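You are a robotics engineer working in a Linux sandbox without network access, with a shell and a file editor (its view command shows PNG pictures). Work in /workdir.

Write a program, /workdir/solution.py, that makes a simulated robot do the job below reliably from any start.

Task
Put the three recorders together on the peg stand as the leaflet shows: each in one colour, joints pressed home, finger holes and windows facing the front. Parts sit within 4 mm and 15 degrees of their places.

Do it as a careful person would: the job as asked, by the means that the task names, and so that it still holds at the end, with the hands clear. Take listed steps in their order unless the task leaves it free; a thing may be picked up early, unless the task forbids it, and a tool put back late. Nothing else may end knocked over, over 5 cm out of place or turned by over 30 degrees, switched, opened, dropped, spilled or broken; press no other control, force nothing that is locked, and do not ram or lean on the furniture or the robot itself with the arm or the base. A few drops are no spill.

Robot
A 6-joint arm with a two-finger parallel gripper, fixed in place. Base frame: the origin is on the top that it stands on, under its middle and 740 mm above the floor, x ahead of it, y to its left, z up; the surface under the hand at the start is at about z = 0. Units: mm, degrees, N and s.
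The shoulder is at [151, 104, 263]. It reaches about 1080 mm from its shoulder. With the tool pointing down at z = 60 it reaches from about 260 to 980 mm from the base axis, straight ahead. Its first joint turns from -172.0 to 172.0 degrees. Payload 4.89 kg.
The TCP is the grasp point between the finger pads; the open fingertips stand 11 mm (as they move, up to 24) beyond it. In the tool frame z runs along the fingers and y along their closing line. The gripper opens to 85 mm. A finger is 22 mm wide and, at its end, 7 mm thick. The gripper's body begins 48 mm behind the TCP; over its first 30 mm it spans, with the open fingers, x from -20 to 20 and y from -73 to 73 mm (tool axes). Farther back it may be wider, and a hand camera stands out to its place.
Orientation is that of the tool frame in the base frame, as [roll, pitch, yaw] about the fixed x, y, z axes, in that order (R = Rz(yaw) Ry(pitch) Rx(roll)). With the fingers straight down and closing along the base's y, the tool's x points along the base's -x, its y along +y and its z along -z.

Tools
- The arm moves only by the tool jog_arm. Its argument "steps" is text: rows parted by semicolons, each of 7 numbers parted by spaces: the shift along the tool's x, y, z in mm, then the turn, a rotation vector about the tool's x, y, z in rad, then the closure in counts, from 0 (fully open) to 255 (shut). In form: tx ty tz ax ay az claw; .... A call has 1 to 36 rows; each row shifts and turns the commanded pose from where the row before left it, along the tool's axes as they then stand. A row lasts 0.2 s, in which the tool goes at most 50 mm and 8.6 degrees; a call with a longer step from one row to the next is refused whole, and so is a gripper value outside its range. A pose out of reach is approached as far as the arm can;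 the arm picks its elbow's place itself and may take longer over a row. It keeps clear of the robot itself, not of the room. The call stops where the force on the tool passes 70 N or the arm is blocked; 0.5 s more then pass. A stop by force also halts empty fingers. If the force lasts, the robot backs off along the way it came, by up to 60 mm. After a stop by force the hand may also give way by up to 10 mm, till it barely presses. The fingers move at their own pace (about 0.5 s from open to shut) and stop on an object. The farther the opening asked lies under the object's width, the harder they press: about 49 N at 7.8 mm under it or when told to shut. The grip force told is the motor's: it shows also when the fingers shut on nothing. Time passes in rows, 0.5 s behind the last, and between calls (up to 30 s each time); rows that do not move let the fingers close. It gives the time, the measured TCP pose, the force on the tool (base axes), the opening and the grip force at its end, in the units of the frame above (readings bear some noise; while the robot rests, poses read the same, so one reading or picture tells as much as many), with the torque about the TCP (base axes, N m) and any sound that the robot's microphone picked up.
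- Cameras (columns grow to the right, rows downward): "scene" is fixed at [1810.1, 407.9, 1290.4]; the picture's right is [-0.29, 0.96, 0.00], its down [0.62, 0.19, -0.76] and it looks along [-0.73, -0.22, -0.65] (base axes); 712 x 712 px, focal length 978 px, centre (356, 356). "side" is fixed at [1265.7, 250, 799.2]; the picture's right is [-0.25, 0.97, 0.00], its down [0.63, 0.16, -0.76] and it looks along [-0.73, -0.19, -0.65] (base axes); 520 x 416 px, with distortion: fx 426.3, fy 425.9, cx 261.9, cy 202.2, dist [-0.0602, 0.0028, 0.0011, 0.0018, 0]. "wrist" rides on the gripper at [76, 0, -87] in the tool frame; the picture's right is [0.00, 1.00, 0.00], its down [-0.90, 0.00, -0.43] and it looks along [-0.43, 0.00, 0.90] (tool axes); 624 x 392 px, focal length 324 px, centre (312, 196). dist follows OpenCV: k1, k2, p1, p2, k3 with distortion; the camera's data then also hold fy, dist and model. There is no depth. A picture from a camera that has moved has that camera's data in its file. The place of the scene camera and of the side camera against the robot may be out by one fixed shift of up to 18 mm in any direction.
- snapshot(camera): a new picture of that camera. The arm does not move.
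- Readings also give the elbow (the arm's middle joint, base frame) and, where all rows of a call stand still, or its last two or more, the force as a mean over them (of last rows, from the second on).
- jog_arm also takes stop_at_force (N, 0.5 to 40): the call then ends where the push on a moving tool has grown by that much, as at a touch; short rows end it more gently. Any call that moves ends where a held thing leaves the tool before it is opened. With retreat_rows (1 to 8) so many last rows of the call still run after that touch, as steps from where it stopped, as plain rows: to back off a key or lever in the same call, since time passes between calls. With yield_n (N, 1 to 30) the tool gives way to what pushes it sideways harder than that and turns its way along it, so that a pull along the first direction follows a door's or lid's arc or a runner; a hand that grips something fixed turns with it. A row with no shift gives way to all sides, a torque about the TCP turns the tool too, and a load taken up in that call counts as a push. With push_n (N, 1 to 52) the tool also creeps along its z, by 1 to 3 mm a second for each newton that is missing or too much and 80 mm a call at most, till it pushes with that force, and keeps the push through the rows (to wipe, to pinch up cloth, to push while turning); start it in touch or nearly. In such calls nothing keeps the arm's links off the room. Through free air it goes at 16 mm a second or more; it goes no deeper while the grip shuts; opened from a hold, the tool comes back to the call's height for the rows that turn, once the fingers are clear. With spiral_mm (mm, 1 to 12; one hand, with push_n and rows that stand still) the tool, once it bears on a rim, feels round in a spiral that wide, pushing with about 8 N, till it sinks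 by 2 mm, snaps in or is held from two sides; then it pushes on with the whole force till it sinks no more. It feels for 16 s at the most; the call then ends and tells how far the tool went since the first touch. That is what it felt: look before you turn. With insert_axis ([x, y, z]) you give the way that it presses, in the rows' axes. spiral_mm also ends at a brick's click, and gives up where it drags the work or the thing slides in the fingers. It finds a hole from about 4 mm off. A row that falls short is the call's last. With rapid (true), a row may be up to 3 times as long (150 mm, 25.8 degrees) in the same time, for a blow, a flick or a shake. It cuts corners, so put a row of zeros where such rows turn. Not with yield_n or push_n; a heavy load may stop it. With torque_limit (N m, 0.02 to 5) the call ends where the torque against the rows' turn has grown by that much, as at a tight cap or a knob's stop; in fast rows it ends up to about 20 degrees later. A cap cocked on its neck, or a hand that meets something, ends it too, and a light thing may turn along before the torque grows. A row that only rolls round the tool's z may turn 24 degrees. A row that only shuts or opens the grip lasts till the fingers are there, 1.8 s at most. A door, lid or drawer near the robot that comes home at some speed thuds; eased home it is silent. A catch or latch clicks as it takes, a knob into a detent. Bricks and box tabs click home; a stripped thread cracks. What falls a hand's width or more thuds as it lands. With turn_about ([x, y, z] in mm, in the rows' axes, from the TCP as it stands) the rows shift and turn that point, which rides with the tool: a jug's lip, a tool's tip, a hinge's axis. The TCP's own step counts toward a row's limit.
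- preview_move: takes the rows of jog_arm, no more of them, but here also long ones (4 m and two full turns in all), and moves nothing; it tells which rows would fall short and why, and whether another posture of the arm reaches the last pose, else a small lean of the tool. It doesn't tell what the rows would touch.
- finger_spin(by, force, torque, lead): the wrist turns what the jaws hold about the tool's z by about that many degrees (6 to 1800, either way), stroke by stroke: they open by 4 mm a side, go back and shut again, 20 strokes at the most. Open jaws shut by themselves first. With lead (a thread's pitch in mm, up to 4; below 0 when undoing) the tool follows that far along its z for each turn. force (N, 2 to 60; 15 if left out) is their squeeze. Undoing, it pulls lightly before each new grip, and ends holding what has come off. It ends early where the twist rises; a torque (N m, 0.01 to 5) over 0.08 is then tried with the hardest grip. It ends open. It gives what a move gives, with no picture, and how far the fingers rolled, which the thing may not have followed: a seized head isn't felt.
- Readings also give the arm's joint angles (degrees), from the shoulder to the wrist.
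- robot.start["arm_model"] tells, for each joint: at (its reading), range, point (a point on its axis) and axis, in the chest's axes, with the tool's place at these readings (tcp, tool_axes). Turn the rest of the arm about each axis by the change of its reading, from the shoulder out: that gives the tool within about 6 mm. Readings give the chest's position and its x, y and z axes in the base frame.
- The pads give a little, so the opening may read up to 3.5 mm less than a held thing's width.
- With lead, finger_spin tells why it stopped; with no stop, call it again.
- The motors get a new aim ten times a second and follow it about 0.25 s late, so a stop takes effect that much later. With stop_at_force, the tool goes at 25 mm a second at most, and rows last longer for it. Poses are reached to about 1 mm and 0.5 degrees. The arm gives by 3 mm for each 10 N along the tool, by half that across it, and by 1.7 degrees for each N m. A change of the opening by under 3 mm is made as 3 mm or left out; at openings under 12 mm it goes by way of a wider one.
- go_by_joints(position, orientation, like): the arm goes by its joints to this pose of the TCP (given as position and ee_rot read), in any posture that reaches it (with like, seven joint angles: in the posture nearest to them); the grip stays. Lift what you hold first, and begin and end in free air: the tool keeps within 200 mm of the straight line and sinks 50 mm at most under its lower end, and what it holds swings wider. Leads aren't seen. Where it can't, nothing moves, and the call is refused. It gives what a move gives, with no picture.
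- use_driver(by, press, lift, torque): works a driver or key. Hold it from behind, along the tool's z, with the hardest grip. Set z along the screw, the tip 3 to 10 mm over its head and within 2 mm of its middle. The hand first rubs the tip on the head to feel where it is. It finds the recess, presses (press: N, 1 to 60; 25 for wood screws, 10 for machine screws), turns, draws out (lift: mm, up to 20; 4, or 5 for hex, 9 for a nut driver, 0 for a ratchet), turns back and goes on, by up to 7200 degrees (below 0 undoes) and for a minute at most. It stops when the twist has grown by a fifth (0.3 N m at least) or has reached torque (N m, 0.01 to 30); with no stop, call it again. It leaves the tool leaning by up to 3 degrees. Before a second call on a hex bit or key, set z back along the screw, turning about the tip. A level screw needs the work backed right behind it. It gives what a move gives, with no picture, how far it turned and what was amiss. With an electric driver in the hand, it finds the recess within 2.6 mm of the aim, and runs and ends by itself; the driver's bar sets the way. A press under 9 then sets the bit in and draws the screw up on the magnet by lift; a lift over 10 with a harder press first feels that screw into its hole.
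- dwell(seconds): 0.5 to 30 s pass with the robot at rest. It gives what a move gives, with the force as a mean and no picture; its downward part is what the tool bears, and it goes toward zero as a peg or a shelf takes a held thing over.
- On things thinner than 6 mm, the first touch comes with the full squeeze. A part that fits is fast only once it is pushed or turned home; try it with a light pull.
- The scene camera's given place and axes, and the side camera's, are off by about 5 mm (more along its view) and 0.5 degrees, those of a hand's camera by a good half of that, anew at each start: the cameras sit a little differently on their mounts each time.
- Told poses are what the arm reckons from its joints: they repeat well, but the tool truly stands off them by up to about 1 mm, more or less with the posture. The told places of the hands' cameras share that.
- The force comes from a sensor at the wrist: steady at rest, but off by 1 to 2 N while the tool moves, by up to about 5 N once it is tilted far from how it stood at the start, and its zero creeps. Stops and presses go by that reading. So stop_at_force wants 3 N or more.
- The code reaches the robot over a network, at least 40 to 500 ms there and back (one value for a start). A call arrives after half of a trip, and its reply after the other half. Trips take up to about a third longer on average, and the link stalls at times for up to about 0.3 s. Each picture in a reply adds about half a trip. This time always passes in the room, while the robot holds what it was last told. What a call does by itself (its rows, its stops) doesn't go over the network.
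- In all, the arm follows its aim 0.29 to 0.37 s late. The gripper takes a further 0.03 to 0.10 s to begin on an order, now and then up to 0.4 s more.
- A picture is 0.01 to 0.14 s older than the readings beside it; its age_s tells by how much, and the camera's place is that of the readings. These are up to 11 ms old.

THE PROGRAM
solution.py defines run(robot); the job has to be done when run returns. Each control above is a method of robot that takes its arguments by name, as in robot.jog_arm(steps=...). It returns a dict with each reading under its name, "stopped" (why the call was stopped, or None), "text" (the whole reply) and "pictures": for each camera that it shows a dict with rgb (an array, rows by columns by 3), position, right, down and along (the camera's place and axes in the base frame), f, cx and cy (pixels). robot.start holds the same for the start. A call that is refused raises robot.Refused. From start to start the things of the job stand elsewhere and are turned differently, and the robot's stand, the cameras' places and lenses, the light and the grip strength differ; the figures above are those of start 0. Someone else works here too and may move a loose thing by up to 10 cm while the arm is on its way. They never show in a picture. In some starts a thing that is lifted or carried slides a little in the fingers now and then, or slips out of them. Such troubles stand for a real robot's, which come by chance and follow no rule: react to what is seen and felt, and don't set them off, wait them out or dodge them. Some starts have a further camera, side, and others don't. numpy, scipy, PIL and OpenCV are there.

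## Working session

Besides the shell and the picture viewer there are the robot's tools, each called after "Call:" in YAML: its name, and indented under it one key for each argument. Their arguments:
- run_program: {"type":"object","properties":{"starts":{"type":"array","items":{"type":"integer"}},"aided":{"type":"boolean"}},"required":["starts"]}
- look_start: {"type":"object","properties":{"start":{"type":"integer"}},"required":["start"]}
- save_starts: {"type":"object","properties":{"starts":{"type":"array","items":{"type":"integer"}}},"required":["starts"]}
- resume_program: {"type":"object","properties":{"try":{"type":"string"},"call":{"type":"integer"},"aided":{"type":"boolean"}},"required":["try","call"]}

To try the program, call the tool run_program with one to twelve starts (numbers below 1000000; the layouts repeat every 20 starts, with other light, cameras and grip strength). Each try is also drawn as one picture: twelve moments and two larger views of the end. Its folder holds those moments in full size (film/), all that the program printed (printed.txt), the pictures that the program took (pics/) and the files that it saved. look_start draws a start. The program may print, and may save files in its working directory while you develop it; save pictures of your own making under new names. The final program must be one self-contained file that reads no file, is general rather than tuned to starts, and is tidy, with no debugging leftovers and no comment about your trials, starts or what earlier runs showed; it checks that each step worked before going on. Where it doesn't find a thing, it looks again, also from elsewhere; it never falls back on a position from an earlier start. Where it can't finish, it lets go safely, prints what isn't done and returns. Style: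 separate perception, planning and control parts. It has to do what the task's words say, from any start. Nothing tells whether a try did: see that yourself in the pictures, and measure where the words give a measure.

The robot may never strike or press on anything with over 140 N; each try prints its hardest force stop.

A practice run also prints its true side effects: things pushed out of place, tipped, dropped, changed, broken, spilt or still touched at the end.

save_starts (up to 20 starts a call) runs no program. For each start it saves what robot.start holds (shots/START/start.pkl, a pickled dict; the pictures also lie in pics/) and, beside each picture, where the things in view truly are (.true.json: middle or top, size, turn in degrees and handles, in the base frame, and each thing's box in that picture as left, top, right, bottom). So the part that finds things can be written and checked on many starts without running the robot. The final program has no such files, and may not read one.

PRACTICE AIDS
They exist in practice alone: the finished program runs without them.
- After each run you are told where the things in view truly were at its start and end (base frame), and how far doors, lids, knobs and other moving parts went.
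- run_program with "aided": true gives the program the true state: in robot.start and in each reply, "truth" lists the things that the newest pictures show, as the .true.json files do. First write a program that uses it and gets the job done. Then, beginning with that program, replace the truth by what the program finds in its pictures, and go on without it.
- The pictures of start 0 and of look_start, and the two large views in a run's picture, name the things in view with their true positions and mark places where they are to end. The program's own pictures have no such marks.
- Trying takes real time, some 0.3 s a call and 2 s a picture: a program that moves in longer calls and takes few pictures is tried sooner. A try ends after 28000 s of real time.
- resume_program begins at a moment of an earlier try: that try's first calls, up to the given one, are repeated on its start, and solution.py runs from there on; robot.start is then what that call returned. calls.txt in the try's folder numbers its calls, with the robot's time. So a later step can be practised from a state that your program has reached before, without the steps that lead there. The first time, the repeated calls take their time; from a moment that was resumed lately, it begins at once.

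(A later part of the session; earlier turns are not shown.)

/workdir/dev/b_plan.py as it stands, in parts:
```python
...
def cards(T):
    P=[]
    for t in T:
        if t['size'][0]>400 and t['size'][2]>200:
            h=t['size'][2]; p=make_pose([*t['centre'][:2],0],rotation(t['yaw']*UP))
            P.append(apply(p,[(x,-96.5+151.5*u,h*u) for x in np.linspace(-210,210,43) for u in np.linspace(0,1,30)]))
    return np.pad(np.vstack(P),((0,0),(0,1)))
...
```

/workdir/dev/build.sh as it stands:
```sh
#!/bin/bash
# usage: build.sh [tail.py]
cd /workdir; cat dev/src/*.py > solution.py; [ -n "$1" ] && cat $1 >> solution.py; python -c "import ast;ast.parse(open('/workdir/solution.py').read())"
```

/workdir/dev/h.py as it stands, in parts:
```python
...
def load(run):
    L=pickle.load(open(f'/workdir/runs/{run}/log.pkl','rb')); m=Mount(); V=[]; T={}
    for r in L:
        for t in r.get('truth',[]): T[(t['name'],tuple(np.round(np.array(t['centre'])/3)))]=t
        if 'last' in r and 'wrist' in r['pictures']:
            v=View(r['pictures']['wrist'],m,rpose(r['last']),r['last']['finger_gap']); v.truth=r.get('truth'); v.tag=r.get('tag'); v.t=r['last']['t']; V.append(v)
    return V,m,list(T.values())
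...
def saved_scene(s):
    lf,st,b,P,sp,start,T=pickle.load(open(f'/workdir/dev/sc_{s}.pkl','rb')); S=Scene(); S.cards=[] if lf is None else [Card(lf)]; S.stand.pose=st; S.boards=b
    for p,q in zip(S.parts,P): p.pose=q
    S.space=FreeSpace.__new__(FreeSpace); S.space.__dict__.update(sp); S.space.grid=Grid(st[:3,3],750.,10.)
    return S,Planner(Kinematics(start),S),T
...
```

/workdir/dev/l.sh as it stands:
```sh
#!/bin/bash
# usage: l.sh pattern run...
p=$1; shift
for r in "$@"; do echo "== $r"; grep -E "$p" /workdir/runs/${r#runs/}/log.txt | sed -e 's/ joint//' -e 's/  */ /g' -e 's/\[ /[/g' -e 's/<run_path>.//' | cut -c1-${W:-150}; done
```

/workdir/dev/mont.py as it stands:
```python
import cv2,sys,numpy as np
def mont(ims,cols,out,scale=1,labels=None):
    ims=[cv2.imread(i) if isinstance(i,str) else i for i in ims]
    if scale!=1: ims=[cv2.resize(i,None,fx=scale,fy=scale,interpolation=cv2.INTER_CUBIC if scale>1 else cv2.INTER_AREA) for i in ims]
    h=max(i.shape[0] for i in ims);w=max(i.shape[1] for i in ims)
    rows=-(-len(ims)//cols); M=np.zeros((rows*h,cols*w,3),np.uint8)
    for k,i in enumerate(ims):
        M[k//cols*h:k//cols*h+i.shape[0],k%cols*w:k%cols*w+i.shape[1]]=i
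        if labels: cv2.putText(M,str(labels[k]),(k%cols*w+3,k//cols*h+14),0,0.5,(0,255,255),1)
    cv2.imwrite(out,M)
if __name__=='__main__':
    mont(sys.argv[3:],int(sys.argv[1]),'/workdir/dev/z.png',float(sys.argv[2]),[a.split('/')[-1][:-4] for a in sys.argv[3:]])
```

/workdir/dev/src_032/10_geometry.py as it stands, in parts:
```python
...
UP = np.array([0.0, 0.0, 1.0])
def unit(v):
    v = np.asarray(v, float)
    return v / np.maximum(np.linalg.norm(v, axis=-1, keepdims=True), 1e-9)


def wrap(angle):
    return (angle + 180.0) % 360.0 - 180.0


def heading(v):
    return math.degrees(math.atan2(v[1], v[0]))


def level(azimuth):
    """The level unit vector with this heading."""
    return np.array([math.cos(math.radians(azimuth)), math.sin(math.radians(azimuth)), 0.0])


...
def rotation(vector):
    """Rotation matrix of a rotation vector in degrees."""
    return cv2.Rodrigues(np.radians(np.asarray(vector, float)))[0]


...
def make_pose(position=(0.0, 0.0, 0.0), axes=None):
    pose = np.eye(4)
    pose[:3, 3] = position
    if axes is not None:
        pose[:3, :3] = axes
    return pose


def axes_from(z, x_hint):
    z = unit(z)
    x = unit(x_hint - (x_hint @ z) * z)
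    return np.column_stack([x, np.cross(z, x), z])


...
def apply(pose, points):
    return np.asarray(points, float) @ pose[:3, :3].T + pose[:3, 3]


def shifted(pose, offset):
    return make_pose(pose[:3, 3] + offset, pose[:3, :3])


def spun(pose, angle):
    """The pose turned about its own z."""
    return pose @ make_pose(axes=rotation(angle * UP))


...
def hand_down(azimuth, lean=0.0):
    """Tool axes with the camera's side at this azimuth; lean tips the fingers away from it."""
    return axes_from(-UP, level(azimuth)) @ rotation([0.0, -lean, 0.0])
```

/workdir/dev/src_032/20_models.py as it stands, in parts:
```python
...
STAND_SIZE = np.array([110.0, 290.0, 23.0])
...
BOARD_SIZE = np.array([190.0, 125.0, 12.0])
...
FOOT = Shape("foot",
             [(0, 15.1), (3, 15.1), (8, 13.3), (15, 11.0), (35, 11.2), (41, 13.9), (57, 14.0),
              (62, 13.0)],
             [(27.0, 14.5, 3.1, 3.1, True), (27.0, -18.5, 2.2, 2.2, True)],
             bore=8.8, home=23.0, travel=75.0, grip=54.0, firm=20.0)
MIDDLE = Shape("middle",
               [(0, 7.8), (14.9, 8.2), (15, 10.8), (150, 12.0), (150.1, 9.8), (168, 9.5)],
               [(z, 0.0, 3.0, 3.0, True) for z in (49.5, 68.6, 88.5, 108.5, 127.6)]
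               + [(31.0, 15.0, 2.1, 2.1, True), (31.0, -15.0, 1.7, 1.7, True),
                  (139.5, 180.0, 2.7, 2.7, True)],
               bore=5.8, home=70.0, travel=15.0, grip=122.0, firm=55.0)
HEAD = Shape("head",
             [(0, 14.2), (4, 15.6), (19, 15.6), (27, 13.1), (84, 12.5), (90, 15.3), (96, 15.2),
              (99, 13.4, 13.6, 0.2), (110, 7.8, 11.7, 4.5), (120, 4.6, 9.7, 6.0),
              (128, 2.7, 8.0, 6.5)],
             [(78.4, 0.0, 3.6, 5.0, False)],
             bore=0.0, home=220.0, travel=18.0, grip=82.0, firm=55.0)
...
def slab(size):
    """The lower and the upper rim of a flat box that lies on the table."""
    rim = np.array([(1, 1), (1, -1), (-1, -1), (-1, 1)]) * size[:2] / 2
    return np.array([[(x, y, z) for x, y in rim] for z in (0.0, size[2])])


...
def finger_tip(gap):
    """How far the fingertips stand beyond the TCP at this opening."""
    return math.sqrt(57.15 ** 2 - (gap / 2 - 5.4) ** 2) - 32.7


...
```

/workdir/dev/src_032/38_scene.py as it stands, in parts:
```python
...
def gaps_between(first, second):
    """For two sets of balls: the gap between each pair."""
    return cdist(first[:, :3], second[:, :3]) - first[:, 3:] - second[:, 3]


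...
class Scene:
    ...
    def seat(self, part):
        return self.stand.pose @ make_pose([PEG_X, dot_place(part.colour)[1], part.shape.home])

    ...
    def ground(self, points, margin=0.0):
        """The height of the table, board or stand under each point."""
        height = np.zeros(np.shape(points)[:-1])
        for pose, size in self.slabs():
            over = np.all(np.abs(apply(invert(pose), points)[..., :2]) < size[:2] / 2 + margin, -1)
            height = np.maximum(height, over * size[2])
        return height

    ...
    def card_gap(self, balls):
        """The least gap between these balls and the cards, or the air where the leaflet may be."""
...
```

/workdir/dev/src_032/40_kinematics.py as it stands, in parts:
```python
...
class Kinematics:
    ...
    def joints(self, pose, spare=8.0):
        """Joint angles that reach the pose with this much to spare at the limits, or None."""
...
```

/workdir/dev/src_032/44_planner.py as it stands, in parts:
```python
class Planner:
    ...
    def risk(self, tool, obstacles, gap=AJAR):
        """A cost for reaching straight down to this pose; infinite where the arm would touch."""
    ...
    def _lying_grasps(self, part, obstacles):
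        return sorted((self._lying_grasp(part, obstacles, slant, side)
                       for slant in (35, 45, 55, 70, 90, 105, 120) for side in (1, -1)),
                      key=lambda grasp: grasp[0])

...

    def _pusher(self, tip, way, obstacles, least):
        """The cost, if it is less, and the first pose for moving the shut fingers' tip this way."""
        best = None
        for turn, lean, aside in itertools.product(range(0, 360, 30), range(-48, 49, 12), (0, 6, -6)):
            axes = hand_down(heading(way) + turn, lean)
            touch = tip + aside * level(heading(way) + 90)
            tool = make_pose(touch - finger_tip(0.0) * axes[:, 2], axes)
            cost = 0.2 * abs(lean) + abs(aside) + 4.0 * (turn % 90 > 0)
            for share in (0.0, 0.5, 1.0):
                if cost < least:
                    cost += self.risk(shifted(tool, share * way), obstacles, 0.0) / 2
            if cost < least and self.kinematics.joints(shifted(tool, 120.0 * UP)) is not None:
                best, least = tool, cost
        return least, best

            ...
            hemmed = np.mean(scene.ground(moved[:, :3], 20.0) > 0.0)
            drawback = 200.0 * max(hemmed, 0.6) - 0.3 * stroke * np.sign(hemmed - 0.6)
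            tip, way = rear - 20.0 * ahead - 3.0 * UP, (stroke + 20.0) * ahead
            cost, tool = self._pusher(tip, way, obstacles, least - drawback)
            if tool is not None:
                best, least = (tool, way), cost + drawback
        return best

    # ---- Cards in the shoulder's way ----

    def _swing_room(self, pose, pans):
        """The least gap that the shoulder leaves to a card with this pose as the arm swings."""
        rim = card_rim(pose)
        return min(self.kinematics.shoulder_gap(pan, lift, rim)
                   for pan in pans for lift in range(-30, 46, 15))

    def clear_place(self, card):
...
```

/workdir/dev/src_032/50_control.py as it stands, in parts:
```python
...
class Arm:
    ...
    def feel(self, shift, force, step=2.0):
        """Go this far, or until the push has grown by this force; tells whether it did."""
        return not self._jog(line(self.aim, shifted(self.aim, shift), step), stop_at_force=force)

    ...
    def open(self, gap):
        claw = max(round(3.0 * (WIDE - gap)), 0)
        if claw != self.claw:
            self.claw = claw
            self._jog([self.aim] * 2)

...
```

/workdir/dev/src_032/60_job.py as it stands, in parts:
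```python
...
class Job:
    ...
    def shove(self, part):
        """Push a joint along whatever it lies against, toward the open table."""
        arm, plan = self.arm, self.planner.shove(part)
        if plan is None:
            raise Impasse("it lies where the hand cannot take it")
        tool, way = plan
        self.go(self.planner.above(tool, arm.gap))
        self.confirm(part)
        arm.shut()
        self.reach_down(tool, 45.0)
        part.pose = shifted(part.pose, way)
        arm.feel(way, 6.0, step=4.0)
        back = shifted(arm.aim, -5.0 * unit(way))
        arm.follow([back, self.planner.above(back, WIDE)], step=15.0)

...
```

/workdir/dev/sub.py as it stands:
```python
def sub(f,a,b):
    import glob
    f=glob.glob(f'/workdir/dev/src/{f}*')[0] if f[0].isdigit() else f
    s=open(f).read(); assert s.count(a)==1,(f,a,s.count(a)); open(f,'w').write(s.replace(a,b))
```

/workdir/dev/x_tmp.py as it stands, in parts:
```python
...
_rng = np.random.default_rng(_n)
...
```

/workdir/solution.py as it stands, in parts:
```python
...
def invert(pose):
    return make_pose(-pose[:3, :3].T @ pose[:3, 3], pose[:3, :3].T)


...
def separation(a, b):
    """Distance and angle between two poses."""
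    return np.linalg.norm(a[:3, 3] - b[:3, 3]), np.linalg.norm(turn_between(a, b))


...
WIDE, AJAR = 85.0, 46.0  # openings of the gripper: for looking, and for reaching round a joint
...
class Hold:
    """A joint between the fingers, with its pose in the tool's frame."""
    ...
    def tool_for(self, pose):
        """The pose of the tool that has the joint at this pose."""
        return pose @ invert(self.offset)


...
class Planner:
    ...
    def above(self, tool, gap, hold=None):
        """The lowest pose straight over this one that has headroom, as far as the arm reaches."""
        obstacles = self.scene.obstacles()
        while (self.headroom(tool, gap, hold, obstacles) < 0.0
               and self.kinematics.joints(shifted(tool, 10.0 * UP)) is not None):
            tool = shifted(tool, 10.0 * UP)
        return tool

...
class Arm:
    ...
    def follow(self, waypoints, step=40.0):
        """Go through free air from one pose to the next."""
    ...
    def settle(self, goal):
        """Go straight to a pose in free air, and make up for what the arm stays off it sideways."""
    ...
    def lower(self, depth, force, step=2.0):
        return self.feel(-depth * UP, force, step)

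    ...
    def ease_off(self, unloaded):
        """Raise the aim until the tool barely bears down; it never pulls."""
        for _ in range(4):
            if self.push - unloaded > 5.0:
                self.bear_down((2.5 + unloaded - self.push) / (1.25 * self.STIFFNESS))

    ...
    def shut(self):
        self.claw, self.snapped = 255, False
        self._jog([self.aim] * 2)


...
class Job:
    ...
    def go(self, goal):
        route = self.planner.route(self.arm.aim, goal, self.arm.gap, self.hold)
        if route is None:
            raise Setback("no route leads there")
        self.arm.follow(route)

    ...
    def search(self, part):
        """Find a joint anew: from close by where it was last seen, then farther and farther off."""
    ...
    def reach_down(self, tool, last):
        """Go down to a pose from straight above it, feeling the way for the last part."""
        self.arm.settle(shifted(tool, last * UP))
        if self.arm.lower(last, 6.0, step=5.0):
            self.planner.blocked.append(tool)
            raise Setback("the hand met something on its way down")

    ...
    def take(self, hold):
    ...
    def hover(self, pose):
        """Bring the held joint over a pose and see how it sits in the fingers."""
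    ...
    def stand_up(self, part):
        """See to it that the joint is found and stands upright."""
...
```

```bash
cd /workdir/dev; cat > e.py <<'E'
from sub import sub
s=open('/workdir/dev/src/44_planner.py').read()
a=s.index('    def _pusher('); b=s.index("    # ---- Cards in the shoulder's way")
sub('44',s[a:b],'''    # ---- Joints that lie too close to something to be taken ----

    def _hemmed(self, centres, radii, obstacles):
        """The share of these balls that run into a joint, a post, a card or the side of a slab."""
        scene, balls = self.scene, np.column_stack([centres, radii])
        return np.mean((gaps_between(balls, obstacles).min(1) < 0.0)
                       | [scene.card_gap(ball[None]) < 0.0 for ball in balls]
                       | (scene.ground(centres, balls[:, 3:]) > centres[:, 2] - 6.0))

    def _pusher(self, tip, legs, obstacles, least):
        """The cost, if it is less, and the first pose for taking the shut fingers' tip this way."""
        best, stages = None, (0.0, legs[0], legs[0] + legs[1] / 2, legs[0] + legs[1])
        for turn, lean, aside in itertools.product(range(0, 360, 30), range(-48, 49, 12), (0, 5, -5)):
            axes = hand_down(heading(legs[0]) + turn, lean)
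            tool = make_pose(tip + aside * level(heading(legs[0]) + 90.0), axes)
            tool = shifted(tool, 11.0 * abs(axes[2, 0]) * UP - finger_tip(0.0) * axes[:, 2])
            cost = 0.2 * abs(lean) + abs(aside) + 4.0 * (turn % 90 > 0)
            for stage in stages:
                if cost < least:
                    cost += self.risk(shifted(tool, stage), obstacles, 0.0) / 3
            if cost < least and self.kinematics.joints(shifted(tool, 120.0 * UP)) is not None:
                best, least = tool, cost
        return least, best

    def shove(self, part):
        """Where shut fingers begin to push a lying joint by one end, and their way; or None.

        They meet that end along the bore and then veer, which draws it out into the open.
        """
        shape, obstacles = part.shape, self.scene.obstacles(part)
        own, ends = shape.balls(part.pose), apply(part.pose, shape.rings[[0, -1]].mean(1))
        best, least = None, math.inf
        for end, share, veer in itertools.product((0, 1), (0.7, 0.45, 0.25), (32, -32, 0)):
            ahead, aside, onward = (level(heading(part.pose[:3, 2]) + 180.0 * end + turn)
                                    for turn in (0, 90, veer))
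            legs = 20.0 * ahead, share * shape.length * onward
            lag = np.outer((own[:, :3] - ends[end]) @ ahead / shape.length, legs[1] @ aside * aside)
            moved = own[:, :3] + legs[0] / 2 + legs[1] - lag
            if self._hemmed(moved, own[:, 3] / 2, obstacles) > 0.0:
                continue
            drawback = sum(70.0 * self._hemmed(moved + offset * aside, own[:, 3], obstacles)
                           for offset in (-40, -25, -10, 10, 25, 40)) - 20.0 * share
            tip = np.append(ends[end, :2], own[-end, 2] - shape.radius + 5.0) - legs[0]
            cost, tool = self._pusher(tip, legs, obstacles, least - drawback)
            if tool is not None:
                best, least = (tool, legs), cost + drawback
        return best

''')
sub('60','''        """Push a joint along whatever it lies against, toward the open table."""''','''        """Push a joint away from whatever it lies against, toward the open table."""''')
sub('60','''        tool, way = plan
''','''        tool, (first, second) = plan
''')
sub('60','''        part.pose = shifted(part.pose, way)
        arm.feel(way, 6.0, step=4.0)
        back = shifted(arm.aim, -5.0 * unit(way))
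''','''        part.pose = shifted(part.pose, second)
        if not arm.feel(first, 6.0, step=4.0):
            arm.feel(second, 6.0, step=4.0)
        back = shifted(arm.aim, -5.0 * unit(first))
''')
E
python e.py; cat > b_wall.py <<'E'
from h import *
import collections
rng=np.random.default_rng(int(sys.argv[1])); res=collections.Counter()
for s in [int(x) for x in sys.argv[2:]]:
  for wall in ('card','stand','board'):
    for shape in (HEAD,MIDDLE,FOOT):
        S,P,T=saved_scene(s)
        if wall=='card' and not S.cards: continue
        part=[p for p in S.parts if p.shape is shape][rng.integers(3)]
        for p in S.parts:
            if p is not part and p.shape.home<=shape.home: p.pose=S.seat(p); p.mounted=True
        for _ in range(50):
            r=shape.radius; sg=rng.choice([-1,1])
            if wall=='card': F=S.cards[0].pose@make_pose([r*.58+.5,rng.uniform(-170,170),r])
            else:
                pose,size=(S.stand.pose,STAND_SIZE) if wall=='stand' else (S.boards[rng.integers(len(S.boards))],BOARD_SIZE)
                k=rng.choice([0,2]) if wall=='stand' else rng.integers(4); F=spun(pose,90*k)@make_pose([size[k%2]/2+r+.5,rng.uniform(-.3,.3)*size[1-k%2],r])
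            part.pose=spun(F@make_pose([0,-sg*shape.length/2,0],axes_from(sg*level(90),-UP)),rng.uniform(-60,60))
            b=shape.balls(part.pose)
            if P._hemmed(b[:,:3],b[:,3]-1,S.obstacles(part))==0 and np.linalg.norm((part.middle-P.kinematics.shoulder)[:2])>280: break
        out=[]; t0=time.time(); m0=part.middle
        for i in range(5):
            c,h=P._lying_grasps(part,S.obstacles(part))[0]
            if h is not None: out.append('G%.0f'%c); break
            plan=P.shove(part)
            if plan is None: out.append('NONE'); break
            tool,(a,w)=plan; a=unit(a); E_=apply(part.pose,np.outer([0,shape.length],UP)); e=int(a@part.pose[:3,2]<0)
            rear=E_[e]+10*a+w; lat=w-(w@a)*a; d=unit(math.sqrt(shape.length**2-lat@lat)*a-lat)
            out.append('s%.0f/%.0f'%(np.linalg.norm(w),wrap(heading(w)-heading(a))))
            part.pose=make_pose(rear+e*shape.length*d,rotation(wrap(heading(d)-heading(a))*UP)@part.pose[:3,:3])
        key='direct' if out[0][0]=='G' else 'shoved' if out[-1][0]=='G' else 'fail'; res[wall,key]+=1
        if key!='direct': print(s,wall,shape.name,m0.round(),*out,'%.0fs'%(time.time()-t0),flush=True)
print(sorted(res.items()))
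E
export OMP_NUM_THREADS=1 OPENBLAS_NUM_THREADS=1; timeout 570 python b_wall.py 1 0 1 2 3 4 5 7 8 12
```

```text
0 stand head [414. 220.  16.] NONE 3s
0 stand middle [450. 240.  12.] s42/-32 NONE 6s
0 stand foot [455.  77.  15.] s43/-32 G6 1s
0 board foot [619. 439.  15.] s15/-32 s15/0 s15/0 s15/0 G47 25s
1 card head [ 252. -284.   17.] s90/-32 G44 7s
1 card foot [ 248. -526.   17.] s43/0 G81 11s
1 stand head [ 350. -371.   16.] s32/-32 s32/-32 G70 8s
1 stand middle [ 362. -363.   12.] s42/-32 s42/-32 G54 8s
1 stand foot [ 502. -416.   15.] s43/-32 G7 2s
1 board head [ 363. -627.   15.] s90/32 G23 7s
1 board foot [ 306. -680.   14.] s43/0 G32 3s
2 card head [ 243. -253.   18.] NONE 6s
2 card middle [ 239. -319.   14.] s42/0 NONE 13s
2 card foot [ 238. -485.   17.] s28/-32 G120 9s
2 stand head [ 422. -331.   16.] s90/-32 G24 4s
2 stand middle [ 413. -274.   12.] s118/-32 G7 4s
2 stand foot [ 278. -315.   15.] s43/0 s28/-32 s16/-32 NONE 9s
2 board foot [ 296. -665.   15.] s43/32 G35 2s
3 stand head [491.  88.  16.] s90/32 G16 3s
3 stand middle [632. 172.  12.] s118/0 G9 4s
3 stand foot [512.  78.  15.] s43/32 G6 1s
4 card head [ 305. -472.   17.] s90/-32 G60 10s
4 stand head [ 600. -333.   16.] s90/32 G18 4s
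4 stand middle [ 547. -480.   12.] s118/-32 G18 4s
4 stand foot [ 593. -477.   15.] s43/32 G9 1s
5 card head [467. 241.  17.] NONE 4s
5 card middle [383. 174.  14.] NONE 5s
5 stand head [445. 207.  16.] s32/0 NONE 6s
5 stand middle [561. 127.  12.] s118/-32 G6 3s
5 stand foot [489. 251.  15.] s16/0 s16/0 s16/0 NONE 11s
7 stand head [648. 145.  16.] s58/32 s32/32 s90/32 G22 10s
7 stand middle [546.  48.  12.] s118/-32 G11 3s
7 stand foot [516.  69.  15.] s43/32 G8 2s
8 stand head [426. -23.  16.] s90/32 G19 2s
8 stand middle [513.  91.  12.] s118/32 G6 4s
8 stand foot [364.  57.  15.] s28/32 s43/-32 G8 3s
12 stand head [654. 168.  16.] s58/-32 G47 5s
12 stand middle [604.  27.  12.] s118/32 G11 3s
12 stand foot [551. 162.  15.] s43/-32 G13 2s
[(('board', 'direct'), 23), (('board', 'shoved'), 4), (('card', 'direct'), 19), (('card', 'fail'), 4), (('card', 'shoved'), 4), (('stand', 'fail'), 5), (('stand', 'shoved'), 22)]
```

```bash
cd /workdir/dev; cat > x_wall.py <<'E'


# ---- dev faults: lay joints against a wall ----
import os, re
_n = int(re.findall(r'start(\d+)', os.getcwd())[-1]); _rng = np.random.default_rng(_n); _seen = []
def wedge(self, part, wall):
    S, P, arm, shape = self.scene, self.planner, self.arm, part.shape; ob = S.obstacles(part); r = shape.radius
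    beside = ob[np.linalg.norm(ob[:, :2] - part.pose[:2, 3], axis=1) > 8]
    holds = [Hold(part, invert(make_pose((shape.length * .6 - 12) * UP - np.sign(l) * -12 * level(a), hand_down(a, l)))) for l in (45, -45) for a in range(0, 360, 15)]
    holds = sorted([h for h in holds if P.risk(h.tool_for(part.pose), beside) < 30 and self.kinematics.joints(shifted(h.tool_for(part.pose), 130 * UP)) is not None], key=lambda h: P.risk(h.tool_for(part.pose), beside))[:8]
    for _ in range(150 * bool(holds)):
        hold = holds[_rng.integers(len(holds))]; sy = _rng.choice([-1, 1])
        if wall == 'card': F = min((c for c in S.cards if c.pose[2, 3] < 20), key=lambda c: separation(c.pose, S.stand.pose)[0]).pose @ make_pose([.58 * r, _rng.uniform(-140, 140), 0]); F = spun(make_pose([*F[:2, 3], 0]), heading(F[:3, 0]))
        else: F = spun(S.stand.pose, _rng.choice([0, 180])) @ make_pose([55 + r, _rng.uniform(-60, 60), 0])
        axes = axes_from(sy * level(90.0), UP) @ axes_from(UP, 0.01 * level(0.0) - hold.offset[2, :3]).T
        pose = F @ make_pose([28, -sy * shape.length / 2, r + 2], axes); out = F[:3, 0]
        pusher = [make_pose(apply(F, [68, -sy * .09 * shape.length * (shape is HEAD), 30]), hand_down(heading(out) + t)) for t in (0, 180)]
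        pusher = [t for t in pusher if P.risk(t, ob, 0.0) + P.risk(shifted(t, -45 * out), ob, 0.0) < 70]
        b = shape.balls(pose)
        if pusher and P.risk(hold.tool_for(pose), ob) < 50 and P._hemmed(b[:, :3], b[:, 3] + 3, ob) == 0 and self.kinematics.joints(shifted(hold.tool_for(pose), 130 * UP)) is not None:
            self.take(hold); self.hover(pose)
            arm.settle(shifted(self.hold.tool_for(pose), 25 * UP)); u = arm.push; arm.lower(40., 3.5, step=1.5); hold = self.hold; arm.ease_off(u); self.hold = None; part.pose = pose; arm.open(AJAR); arm.follow([shifted(arm.aim, 45 * UP)], step=15.)
            self.go(P.above(pusher[0], 46.)); arm.shut(); self.reach_down(pusher[0], 45.); arm.feel(-45 * out, 3., step=1.)
            arm.follow([shifted(arm.aim, 6 * out), P.above(shifted(arm.aim, 6 * out), 85.)], step=15.)
            self.search(part); open('inj.txt', 'a').write(f'{part} {wall} {apply(invert(F), part.middle).round()}\n')
            return
    open('inj.txt', 'a').write(f'{part} {wall} skipped {len(holds)}\n')
_fetch = Job.fetch
def fetch(self, part):
    if part not in _seen:
        self.stand_up(part); _seen.append(part); k = len(_seen)
        if k in (3, 5, 8, 9): wedge(self, part, ('card', 'stand')[(k // 2 + k % 2 * (k > 7) + _n) % 2])
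    _fetch(self, part)
Job.fetch = fetch
E
cat x_wall.py x_log.py > x_tmp.py; ./build.sh dev/x_tmp.py
```

```text
(no output)
```

Call:
run_program:
  starts: [912,901,904,907,903,910]
  aided: true

```text
start 912: the program ran to its end; ended at 1301 s after 605 calls; force stops 0; side effects: none; picture: runs/034_start912/film.png
truly, at the start (base frame, mm): recorder peg stand middle [629.0, 94.0, 49.0], turned 3.0 degrees; recorder foot joint middle [727.0, 279.0, 43.0], turned -19.0 degrees; recorder foot joint middle [371.0, -135.0, 43.0], turned 127.0 degrees; recorder foot joint middle [399.0, -70.0, 43.0], turned 32.0 degrees; recorder middle joint middle [411.0, -228.0, 96.0], turned 97.0 degrees; recorder head joint middle [551.0, -155.0, 16.0], turned 139.0 degrees; recorder middle joint middle [878.0, 328.0, 96.0], turned 91.0 degrees; recorder head joint middle [780.0, 227.0, 76.0], turned 71.0 degrees; recorder middle joint middle [439.0, -164.0, 96.0], turned 12.0 degrees; recorder head joint middle [776.0, 329.0, 76.0], turned 6.0 degrees; leaflet middle [512.0, 365.0, 133.0], turned 40.0 degrees; patch chart middle [194.0, 386.0, 170.0], turned -135.0 degrees; drying board middle [803.0, 303.0, 21.0], turned 46.0 degrees
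truly, at the end (base frame, mm): recorder peg stand middle [629.0, 94.0, 49.0], turned 3.0 degrees; recorder foot joint middle [534.0, 98.0, 54.0], turned 0.0 degrees; recorder foot joint middle [628.0, 102.0, 54.0], turned 1.0 degrees; recorder foot joint middle [724.0, 107.0, 54.0], turned -1.0 degrees; recorder middle joint middle [534.0, 98.0, 154.0], turned 0.0 degrees; recorder head joint middle [534.0, 98.0, 284.0], turned 2.0 degrees; recorder middle joint middle [628.0, 102.0, 154.0], turned 0.0 degrees; recorder head joint middle [628.0, 102.0, 284.0], turned 1.0 degrees; recorder middle joint middle [724.0, 107.0, 154.0], turned 7.0 degrees; recorder head joint middle [724.0, 107.0, 284.0], turned 1.0 degrees

start 901: the program ran to its end; ended at 954 s after 407 calls; force stops 0; side effects: none; picture: runs/034_start901/film.png
truly, at the start (base frame, mm): recorder peg stand middle [412.0, -408.0, 49.0], turned 47.0 degrees; recorder foot joint middle [477.0, -187.0, 43.0], turned 41.0 degrees; recorder foot joint middle [344.0, -737.0, 43.0], turned 148.0 degrees; recorder foot joint middle [347.0, -667.0, 43.0], turned 53.0 degrees; recorder middle joint middle [416.0, -809.0, 96.0], turned 118.0 degrees; recorder head joint middle [420.0, -669.0, 76.0], turned 138.0 degrees; recorder middle joint middle [510.0, -32.0, 96.0], turned 151.0 degrees; recorder head joint middle [549.0, -147.0, 26.0], turned -109.0 degrees; recorder middle joint middle [418.0, -739.0, 96.0], turned 33.0 degrees; recorder head joint middle [458.0, -119.0, 76.0], turned 66.0 degrees; leaflet middle [144.0, -375.0, 133.0], turned 89.0 degrees; drying board middle [381.0, -738.0, 21.0], turned 88.0 degrees
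truly, at the end (base frame, mm): recorder peg stand middle [412.0, -408.0, 49.0], turned 47.0 degrees; recorder foot joint middle [341.0, -472.0, 54.0], turned 45.0 degrees; recorder foot joint middle [406.0, -402.0, 54.0], turned 44.0 degrees; recorder foot joint middle [471.0, -333.0, 54.0], turned 49.0 degrees; recorder middle joint middle [341.0, -472.0, 154.0], turned 46.0 degrees; recorder head joint middle [341.0, -472.0, 284.0], turned 45.0 degrees; recorder middle joint middle [406.0, -402.0, 154.0], turned 46.0 degrees; recorder head joint middle [406.0, -402.0, 284.0], turned 46.0 degrees; recorder middle joint middle [471.0, -333.0, 154.0], turned 45.0 degrees; recorder head joint middle [471.0, -333.0, 284.0], turned 48.0 degrees

start 904: the program ran to its end; ended at 1091 s after 454 calls; force stops 0; side effects: none; picture: runs/034_start904/film.png
truly, at the start (base frame, mm): recorder peg stand middle [537.0, -413.0, 49.0], turned 8.0 degrees; recorder foot joint middle [393.0, -283.0, 43.0], turned 32.0 degrees; recorder foot joint middle [392.0, -696.0, 43.0], turned 149.0 degrees; recorder foot joint middle [393.0, -626.0, 43.0], turned 54.0 degrees; recorder middle joint middle [464.0, -768.0, 96.0], turned 119.0 degrees; recorder head joint middle [467.0, -628.0, 76.0], turned 139.0 degrees; recorder middle joint middle [449.0, -135.0, 96.0], turned 142.0 degrees; recorder head joint middle [465.0, -257.0, 26.0], turned 15.0 degrees; recorder middle joint middle [466.0, -698.0, 96.0], turned 34.0 degrees; recorder head joint middle [385.0, -213.0, 76.0], turned 57.0 degrees; leaflet middle [200.0, -498.0, 133.0], turned 90.0 degrees; patch chart middle [-36.0, -490.0, 170.0], turned -90.0 degrees; patch bay middle [-195.0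, -490.0, 50.0], turned -90.0 degrees
truly, at the end (base frame, mm): recorder peg stand middle [475.0, -397.0, 49.0], turned 6.0 degrees; recorder foot joint middle [381.0, -400.0, 54.0], turned 8.0 degrees; recorder foot joint middle [475.0, -390.0, 54.0], turned 5.0 degrees; recorder foot joint middle [569.0, -379.0, 54.0], turned 7.0 degrees; recorder middle joint middle [381.0, -400.0, 154.0], turned 8.0 degrees; recorder head joint middle [381.0, -400.0, 284.0], turned 9.0 degrees; recorder middle joint middle [475.0, -390.0, 154.0], turned 7.0 degrees; recorder head joint middle [475.0, -390.0, 284.0], turned 7.0 degrees; recorder middle joint middle [569.0, -379.0, 154.0], turned 8.0 degrees; recorder head joint middle [569.0, -379.0, 284.0], turned 7.0 degrees

start 907: the program ran to its end; ended at 1541 s after 684 calls; force stops 0; side effects: none; picture: runs/034_start907/film.png
truly, at the start (base frame, mm): recorder peg stand middle [617.0, 78.0, 49.0], turned -39.0 degrees; recorder foot joint middle [793.0, 228.0, 43.0], turned -47.0 degrees; recorder foot joint middle [375.0, -142.0, 43.0], turned 116.0 degrees; recorder foot joint middle [414.0, -84.0, 43.0], turned 21.0 degrees; recorder middle joint middle [396.0, -242.0, 96.0], turned 86.0 degrees; recorder head joint middle [475.0, -126.0, 76.0], turned 106.0 degrees; recorder middle joint middle [949.0, 202.0, 96.0], turned 63.0 degrees; recorder head joint middle [795.0, 160.0, 25.0], turned -45.0 degrees; recorder middle joint middle [436.0, -184.0, 96.0], turned 1.0 degrees; recorder head joint middle [859.0, 250.0, 76.0], turned -22.0 degrees; leaflet middle [470.0, 319.0, 133.0], turned 48.0 degrees; patch chart middle [194.0, 386.0, 170.0], turned -135.0 degrees
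truly, at the end (base frame, mm): recorder peg stand middle [617.0, 78.0, 49.0], turned -39.0 degrees; recorder foot joint middle [549.0, 144.0, 54.0], turned -35.0 degrees; recorder foot joint middle [622.0, 84.0, 54.0], turned -39.0 degrees; recorder foot joint middle [696.0, 25.0, 54.0], turned -37.0 degrees; recorder middle joint middle [549.0, 144.0, 154.0], turned -40.0 degrees; recorder head joint middle [549.0, 144.0, 284.0], turned -41.0 degrees; recorder middle joint middle [622.0, 84.0, 154.0], turned -40.0 degrees; recorder head joint middle [623.0, 84.0, 284.0], turned -40.0 degrees; recorder middle joint middle [696.0, 25.0, 154.0], turned -39.0 degrees; recorder head joint middle [696.0, 25.0, 284.0], turned -40.0 degrees
ivory middle joint: it lies where the hand cannot take it

start 903: the program ran to its end; ended at 1275 s after 598 calls; force stops 0; side effects: none; picture: runs/034_start903/film.png
truly, at the start (base frame, mm): recorder peg stand middle [563.0, 130.0, 49.0], turned 153.0 degrees; recorder foot joint middle [619.0, 310.0, 43.0], turned -147.0 degrees; recorder foot joint middle [336.0, -95.0, 43.0], turned 119.0 degrees; recorder foot joint middle [372.0, -35.0, 43.0], turned 24.0 degrees; recorder middle joint middle [364.0, -193.0, 96.0], turned 89.0 degrees; recorder head joint middle [435.0, -73.0, 76.0], turned 109.0 degrees; recorder middle joint middle [762.0, 370.0, 96.0], turned 88.0 degrees; recorder head joint middle [649.0, 225.0, 15.0], turned -120.0 degrees; recorder middle joint middle [400.0, -133.0, 96.0], turned 4.0 degrees; recorder head joint middle [661.0, 376.0, 76.0], turned 3.0 degrees; drying board middle [368.0, -114.0, 21.0], turned 59.0 degrees
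truly, at the end (base frame, mm): recorder peg stand middle [563.0, 130.0, 49.0], turned 153.0 degrees; recorder foot joint middle [645.0, 80.0, 54.0], turned 152.0 degrees; recorder foot joint middle [560.0, 123.0, 54.0], turned 152.0 degrees; recorder foot joint middle [475.0, 166.0, 54.0], turned 153.0 degrees; recorder middle joint middle [645.0, 80.0, 154.0], turned 152.0 degrees; recorder head joint middle [645.0, 80.0, 284.0], turned 152.0 degrees; recorder middle joint middle [560.0, 123.0, 154.0], turned 148.0 degrees; recorder head joint middle [560.0, 123.0, 284.0], turned 153.0 degrees; recorder middle joint middle [475.0, 166.0, 154.0], turned 152.0 degrees; recorder head joint middle [475.0, 166.0, 284.0], turned 152.0 degrees; leaflet middle [395.0, 401.0, 133.0], turned 52.0 degrees
red middle joint: the arm was stopped (stopped in row 11: the held thing left the tool; the commanded pose is now the measured one)
ivory middle joint: the arm was stopped (stopped in row 16: the held thing left the tool; the commanded pose is now the measured one)
blue head joint: min() iterable argument is empty

start 910: the program ran to its end; ended at 1137 s after 497 calls; force stops 0; side effects: none; picture: runs/034_start910/film.png
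truly, at the start (base frame, mm): recorder peg stand middle [423.0, -397.0, 49.0], turned 113.0 degrees; recorder foot joint middle [431.0, -161.0, 43.0], turned 28.0 degrees; recorder foot joint middle [431.0, -742.0, 43.0], turned 151.0 degrees; recorder foot joint middle [431.0, -672.0, 43.0], turned 56.0 degrees; recorder middle joint middle [506.0, -811.0, 96.0], turned 121.0 degrees; recorder head joint middle [505.0, -671.0, 76.0], turned 141.0 degrees; recorder middle joint middle [497.0, -17.0, 96.0], turned 138.0 degrees; recorder head joint middle [589.0, -156.0, 16.0], turned 178.0 degrees; recorder middle joint middle [505.0, -741.0, 96.0], turned 36.0 degrees; recorder head joint middle [296.0, -118.0, 16.0], turned -168.0 degrees; patch chart middle [-36.0, -490.0, 170.0], turned -90.0 degrees; leaflet middle [185.0, -392.0, 133.0], turned 92.0 degrees; patch bay middle [-195.0, -490.0, 50.0], turned -90.0 degrees
truly, at the end (base frame, mm): recorder peg stand middle [423.0, -397.0, 49.0], turned 113.0 degrees; recorder foot joint middle [454.0, -488.0, 54.0], turned 110.0 degrees; recorder foot joint middle [416.0, -401.0, 54.0], turned 113.0 degrees; recorder foot joint middle [377.0, -313.0, 54.0], turned 118.0 degrees; recorder middle joint middle [454.0, -488.0, 154.0], turned 116.0 degrees; recorder head joint middle [454.0, -488.0, 284.0], turned 113.0 degrees; recorder middle joint middle [416.0, -400.0, 154.0], turned 114.0 degrees; recorder head joint middle [417.0, -400.0, 284.0], turned 112.0 degrees; recorder middle joint middle [378.0, -313.0, 154.0], turned 115.0 degrees; recorder head joint middle [378.0, -313.0, 284.0], turned 112.0 degrees
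```

```bash
cd /workdir; for s in 912 901 904 907 903 910; do echo "## $s: $(cat runs/034_start$s/inj.txt | sed 's/ joint//; s/  */ /g' | tr '\n' ';')"; W=175 dev/l.sh 'SHOVE|righting.*None' 034_start$s | tail -n +2 | sed 's/array//g'; done; dev/l.sh '\] cards' 034_start903
```

```text
## 912: blue foot stand skipped 0;ivory middle card skipped 8;blue head card skipped 2;red head stand [-1. -0. 15.];
[431 t929] righting red head None 0.9s
[431 t929] SHOVE red head [69.3 24.7 15.6] ('[573.7 13.4 30.9] yaw93 tilt156.0', (([20. , 0.9, 0. ]), ([78.1, -43.9, 0. ]))) 0.5s
## 901: blue foot card skipped 0;ivory middle stand skipped 8;blue head stand skipped 8;ivory head card skipped 8;
## 904: blue foot stand skipped 0;ivory middle card skipped 8;blue head card skipped 8;ivory head stand skipped 8;
## 907: blue foot card skipped 0;ivory middle stand [ 2. 1. 11.];blue head stand skipped 4;ivory head card skipped 8;
[293 t665] righting ivory middle None 1.3s
[293 t665] SHOVE ivory middle [68.5 18.3 11.3] ('[503. 67.9 28.9] yaw-98 tilt168.0', (([15.7, -12.4, 0. ]), ([39.5, -110.8, 0. ]))) 0.6s
[316 t723] righting ivory middle None 1.1s
[316 t723] SHOVE ivory middle [68.9 35.6 10.9] ('[675.3 -72.5 29.6] yaw108 tilt180.0', (([-14.8, 13.4, 0. ]), ([-115.7, 20.9, 0. ]))) 0.6s
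[338 t774] righting ivory middle None 1.2s
[338 t774] SHOVE ivory middle [70.1 -1.3 10.6] ('[647.9 -47.9 28.8] yaw-133 tilt180.0', (([-14.6, 13.7, 0. ]), ([-74.2, 14.7, 0. ]))) 0.6s
[359 t823] righting ivory middle None 1.3s
[359 t823] SHOVE ivory middle [73.1 -56.7 10.7] None 0.4s
[482 t1083] righting ivory middle None 1.3s
[482 t1083] SHOVE ivory middle [73.4 -56.4 11.6] ('[446. 108.8 27.9] yaw74 tilt132.0', (([14. , -14.3, 0. ]), ([25.3, -114.9, 0. ]))) 0.5s
[504 t1142] righting ivory middle None 1.3s
[504 t1142] SHOVE ivory middle [76.3 -48.6 11.1] ('[600.2 -29.8 29.6] yaw131 tilt180.0', (([-13.2, 15. , 0. ]), ([-40.3, 12. , 0. ]))) 0.8s
## 903: blue foot card skipped 0;ivory middle stand skipped 8;ivory head stand [-1. 2. 14.];
[458 t980] righting ivory head None 0.9s
[458 t980] SHOVE ivory head [-69.7 -55.6 14.7] ('[503.5 76.1 30.6] yaw-117 tilt168.0', (([17.8, -9.1, 0. ]), ([46.1, -76.9, 0. ]))) 0.4s
## 910: blue foot stand skipped 0;ivory middle card skipped 8;ivory head card skipped 8;blue head stand skipped 8;
== 034_start903
[16 t27] cards [] 1.5s
[36 t78] cards [] 2.2s
```

```bash
cd /workdir/dev; cat > a.py <<'E'
from h import *
for name,ns,kind in (('034_start912',[431],'head'),('034_start903',[458],'head'),('034_start907',[293,316,338,482,504],'middle')):
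    L=pickle.load(open(f'/workdir/runs/{name}/log.pkl','rb'))
    for n in ns:
        seq=[]
        for e in L[n-3:n+24]:
            for t in e.get('truth') or []:
                if kind in t['name'] and t['tilt']>45:
                    k=(tuple(int(x) for x in t['centre']),int(t['yaw']))
                    if not seq or seq[-1]!=k: seq.append(k)
        ly=[t for e in L[n:n+34] for t in e.get('tags',[]) if t['kind']=='lying' and t['pose'] is not None]
        print(name[-3:],n,seq[:1],seq[-1:],'bore',[round(heading(t['pose'][:3,2])) for t in ly])
E
python a.py
```

```text
912 431 [((657, 26, 15), 93)] [((734, 21, 15), 108)] bore [3, 18, 19]
903 458 [((581, 43, 15), 63)] [((646, 4, 15), 83)] bore [-27, -7, -7]
907 293 [((588, 13, 11), -126)] [((602, 2, 11), -130)] bore [-38, -42]
907 316 [((602, 2, 11), -130)] [((572, 24, 11), -131)] bore [-42, -43]
907 338 [((572, 24, 11), -131)] [((527, 56, 11), -133)] bore [-43]
907 482 [((527, 56, 11), -133)] [((531, 49, 11), -136)] bore [-46, -49]
907 504 [((531, 49, 11), -136)] [((495, 77, 11), -139)] bore [-49, -51, -51]
```

```bash
cd /workdir/dev; cat > e.py <<'E'
from sub import sub
sub('44','''        They meet that end along the bore and then veer, which draws it out into the open.
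''','''        They meet that end along the bore and then veer, which draws it out into the open.
        A wide end follows them all the way; a thin one soon slides off, so they veer late.
''')
sub('44','''            legs = 20.0 * ahead, share * shape.length * onward
''','''            stroke = share * shape.length
            drawn = stroke if shape.sections[-end, 1] > 12.0 else 20.0
            legs = (20.0 + stroke - drawn) * ahead, drawn * onward
''')
sub('44','''            moved = own[:, :3] + legs[0] / 2 + legs[1] - lag
''','''            moved = own[:, :3] + sum(legs) - 10.0 * ahead - lag
''')
sub('44',''' - shape.radius + 5.0) - legs[0]
''',''' - shape.radius + 5.0) - 20.0 * ahead
''')
sub('44','''(0.0, legs[0], legs[0] + legs[1] / 2, legs[0] + legs[1])''','''(0.0, sum(legs), legs[0], legs[0] / 2, legs[0] + legs[1] / 2)''')
sub('44','''obstacles, 0.0) / 3''','''obstacles, 0.0) / len(stages)''')
sub('/workdir/dev/b_wall.py',"tool,(a,w)=plan; a=unit(a);","tool,(a,w)=plan; la=np.linalg.norm(a); a=unit(a);")
sub('/workdir/dev/b_wall.py',"E_[e]+10*a+w","E_[e]+(la-10)*a+w")
sub('/workdir/dev/b_wall.py',"'s%.0f/%.0f'%(np","'s%.0f+%.0f/%.0f'%(la-20,np")
E
python e.py; cat > a.py <<'E'
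from h import *
for hd in (40,-140):
    S,P,T=saved_scene(12); part=S.parts[-1]; shape=HEAD
    for p in S.parts[:-1]: p.pose=S.seat(p); p.mounted=True
    part.pose=make_pose(np.array([568,269,15.3])-64*level(hd),axes_from(level(hd),-UP)); out=[]
    for i in range(6):
        c,h=P._lying_grasps(part,S.obstacles(part))[0]
        if h is not None: out.append('G%.0f'%c); break
        plan=P.shove(part)
        if plan is None: out.append('NONE'); break
        tool,(a,w)=plan; la=np.linalg.norm(a); a=unit(a); E_=apply(part.pose,np.outer([0,shape.length],UP)); e=int(a@part.pose[:3,2]<0)
        rear=E_[e]+(la-10)*a+w; lat=w-(w@a)*a; d=unit(math.sqrt(shape.length**2-lat@lat)*a-lat)
        out.append('e%d s%.0f+%.0f/%.0f'%(e,la-20,np.linalg.norm(w),wrap(heading(w)-heading(a))))
        part.pose=make_pose(rear+e*shape.length*d,rotation(wrap(heading(d)-heading(a))*UP)@part.pose[:3,:3])
    print(hd,out,part.middle)
E
export OMP_NUM_THREADS=1 OPENBLAS_NUM_THREADS=1; python a.py; timeout 540 python b_wall.py 1 0 1 2 3 4 5 7 8 12 | grep -E 'middle|NONE|\(|head'
```

```text
40 ['e0 s0+32/-32', 'G86'] [601.47 286.01  15.3 ]
-140 ['e1 s12+20/-32', 'e1 s38+20/-32', 'e0 s0+90/0', 'G59'] [585.82 255.64  15.3 ]
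0 stand head [414. 220.  16.] NONE 3s
0 stand middle [450. 240.  12.] s22+20/0 NONE 6s
1 card head [ 252. -284.   17.] s0+90/32 G50 9s
1 stand head [ 350. -371.   16.] s0+32/-32 s-0+32/-32 G70 8s
1 stand middle [ 362. -363.   12.] s22+20/-32 s22+20/-32 NONE 11s
1 board head [ 363. -627.   15.] s0+90/-32 G42 6s
2 card head [ 243. -253.   18.] s12+20/-32 NONE 9s
2 card middle [ 239. -319.   14.] s22+20/0 NONE 13s
2 stand head [ 422. -331.   16.] s0+90/-32 G24 3s
2 stand middle [ 413. -274.   12.] s98+20/-32 G21 4s
2 stand foot [ 278. -315.   15.] s0+43/0 s0+28/-32 s0+43/-32 NONE 7s
3 stand head [491.  88.  16.] s0+90/32 G16 3s
3 stand middle [632. 172.  12.] s98+20/0 G9 4s
4 card head [ 305. -472.   17.] s0+90/-32 G60 10s
4 stand head [ 600. -333.   16.] s0+90/32 G18 4s
4 stand middle [ 547. -480.   12.] s98+20/32 G67 4s
5 card head [467. 241.  17.] NONE 5s
5 card middle [383. 174.  14.] NONE 6s
5 stand head [445. 207.  16.] s12+20/0 NONE 8s
5 stand middle [561. 127.  12.] s98+20/-32 G23 3s
5 stand foot [489. 251.  15.] s0+16/0 s0+28/0 NONE 9s
7 stand head [648. 145.  16.] s12+20/32 s0+90/-32 s12+20/32 G113 20s
7 stand middle [546.  48.  12.] s98+20/-32 G28 3s
8 stand head [426. -23.  16.] s0+90/32 G19 2s
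8 stand middle [513.  91.  12.] s98+20/32 G13 3s
12 stand head [654. 168.  16.] s-0+58/-32 G47 4s
12 stand middle [604.  27.  12.] s98+20/32 G17 3s
[(('board', 'direct'), 23), (('board', 'shoved'), 4), (('card', 'direct'), 19), (('card', 'fail'), 4), (('card', 'shoved'), 4), (('stand', 'fail'), 6), (('stand', 'shoved'), 21)]
```

```bash
cd /workdir/dev; cat > x_res.py <<'E'


# ---- dev: resume with all but the blue head mounted ----
_find_stand = Job.find_stand
def find_stand(self, near):
    _find_stand(self, near)
    for p in self.scene.parts[:-1]:
        p.pose, p.mounted, p.felt_home = self.scene.seat(p), True, True
Job.find_stand = find_stand
E
cat x_res.py x_log.py > x_tmp.py; ./build.sh dev/x_tmp.py; tail -2 ../runs/033_start1012/calls.txt
```

```text
805 1930.1 s snapshot
806 1933.5 s jog_arm
```

Call:
resume_program:
  try: "033_start1012"
  call: 806
  aided: true

```text
start 1012: the program ran to its end; ended at 2633 s after 261 calls; force stops 0; side effects: wp chart was pushed out of place; picture: runs/035_start1012/film.png
truly, at the start (base frame, mm): recorder peg stand middle [629.0, 94.0, 49.0], turned 3.0 degrees; recorder foot joint middle [727.0, 279.0, 43.0], turned -19.0 degrees; recorder foot joint middle [371.0, -135.0, 43.0], turned 127.0 degrees; recorder foot joint middle [399.0, -70.0, 43.0], turned 32.0 degrees; recorder middle joint middle [411.0, -228.0, 96.0], turned 97.0 degrees; recorder head joint middle [551.0, -155.0, 16.0], turned 139.0 degrees; recorder middle joint middle [878.0, 328.0, 96.0], turned 91.0 degrees; recorder head joint middle [780.0, 227.0, 76.0], turned 71.0 degrees; recorder middle joint middle [439.0, -164.0, 96.0], turned 12.0 degrees; recorder head joint middle [776.0, 329.0, 76.0],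 turned 6.0 degrees; leaflet middle [512.0, 365.0, 133.0], turned 40.0 degrees; patch chart middle [194.0, 386.0, 170.0], turned -135.0 degrees; drying board middle [803.0, 303.0, 21.0], turned 46.0 degrees
truly, at the end (base frame, mm): recorder peg stand middle [629.0, 94.0, 49.0], turned 3.0 degrees; recorder foot joint middle [534.0, 98.0, 54.0], turned 2.0 degrees; recorder foot joint middle [629.0, 102.0, 54.0], turned 0.0 degrees; recorder foot joint middle [724.0, 107.0, 54.0], turned -1.0 degrees; recorder middle joint middle [534.0, 98.0, 154.0], turned 1.0 degrees; recorder head joint middle [534.0, 99.0, 284.0], turned 1.0 degrees; recorder middle joint middle [629.0, 102.0, 154.0], turned 1.0 degrees; recorder head joint middle [629.0, 102.0, 284.0], turned 0.0 degrees; recorder middle joint middle [724.0, 107.0, 154.0], turned 0.0 degrees; recorder head joint middle [724.0, 107.0, 284.0], turned 3.0 degrees
blue head joint: the arm was stopped (stopped in row 5: the arm was blocked (upper arm on something outside); the commanded pose is now the measured one)
blue head joint: it is no longer where it was
```

```bash
cd /workdir; W=170 dev/l.sh '\] cards|pinch|EVENT|RECOVER|SHOVE|righting|END|STAND' 035_start1012 | sed 's/array//g'; W=170 dev/l.sh '\] cards|pinch' 034_start912
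```

```text
== 035_start1012
[17 t1970] cards [] 1.6s
[40 t2036] STAND [625.1 87.5 0. ] yaw-88 tilt0.0
[50 t2060] cards ['[128.5 454.5 76.1] yaw135 tilt0.1', '[575.6 289.1 0.3] yaw-51 tilt0.6'] 2.8s
[81 t2159] righting blue head None 3.4s
[81 t2159] SHOVE blue head [-175.3 -49.8 14.6] ('[507.9 206. 29.6] yaw71 tilt168.0', (([24.2, 20.9, 0. ]), ([15.2, 13.1, 0. ]))) 7.8s
[104 t2230] righting blue head None 3.0s
[104 t2230] SHOVE blue head [-203.1 -13.8 14.4] ('[683.8 354.4 29.9] yaw-169 tilt144.0', (([-15. , -13.2, 0. ]), ([-24. , -21.1, 0. ]))) 6.7s
[108 t2254] EVENT stopped in row 5: the arm was blocked (upper arm on something outside); the commanded pose is now the measured one None [679.4, 356.0, 105.0] 0.0
[108 t2254] RECOVER Setback: the arm was stopped (stopped in row 5: the arm was blocked (upper arm on something outside); the commanded pose is now the measured one)
[121 t2283] righting blue head None 3.5s
[121 t2283] SHOVE blue head [-202.8 -13.9 14.3] ('[670.2 351. 29.5] yaw-49 tilt168.0', (([-15.1, -13.1, 0. ]), ([-9.3, -30.6, 0. ]))) 7.7s
[141 t2338] righting blue head None 3.1s
[141 t2338] SHOVE blue head [-177.6 -42.1 13.5] ('[659.1 327.3 29.6] yaw-144 tilt144.0', (([-16.1, -11.8, 0. ]), ([-21.4, -53.5, 0. ]))) 4.5s
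[162 t2400] righting blue head tcp[-15.5 -0.2 13.6] az181 lean70 2.2s
[167 t2413] RECOVER Setback: it is no longer where it was
[180 t2444] righting blue head tcp[-18.1 -5.8 66.9] az198 lean70 3.8s
[261 t2633] END [] [-0.9 0.5 5.9 -0.3 0.4 -0.4]
== 034_start912
[16 t30] cards ['[124.4 456.7 76.5] yaw135 tilt0.2', '[575.1 292.2 0.5] yaw-51 tilt0.2'] 1.6s
[16 t30] pinch [124.4 456.7 76.5] yaw135 tilt0.2 [19.1 19.1 0. ] [230.6 350.7 335.5] yaw-135 tilt149.9 [24.6 -18.2 123.3 93.6 62. -23.2] 0.5s
[39 t79] cards ['[144. 476.6 76.5] yaw135 tilt0.3', '[574.7 292.1 0.5] yaw-51 tilt0.2'] 1.7s
[51 t109] cards ['[143.5 476.7 76.4] yaw135 tilt0.4', '[574.3 292.2 0.5] yaw-51 tilt0.2'] 2.0s
[581 t1247] cards ['[143.3 476.2 76.2] yaw135 tilt0.4', '[574.3 292. 0.4] yaw-50 tilt0.2'] 2.1s
[581 t1247] pinch [143.3 476.2 76.2] yaw135 tilt0.4 [-18.8 -19.4 0. ] [250.2 369.9 334.9] yaw-135 tilt149.8 [26. -13.7 120.4 95.9 61.6 -21.9] 0.8s
[604 t1297] cards ['[123.8 455.4 76.2] yaw135 tilt0.3', '[574.5 292.1 0.3] yaw-50 tilt0.2'] 1.8s
```

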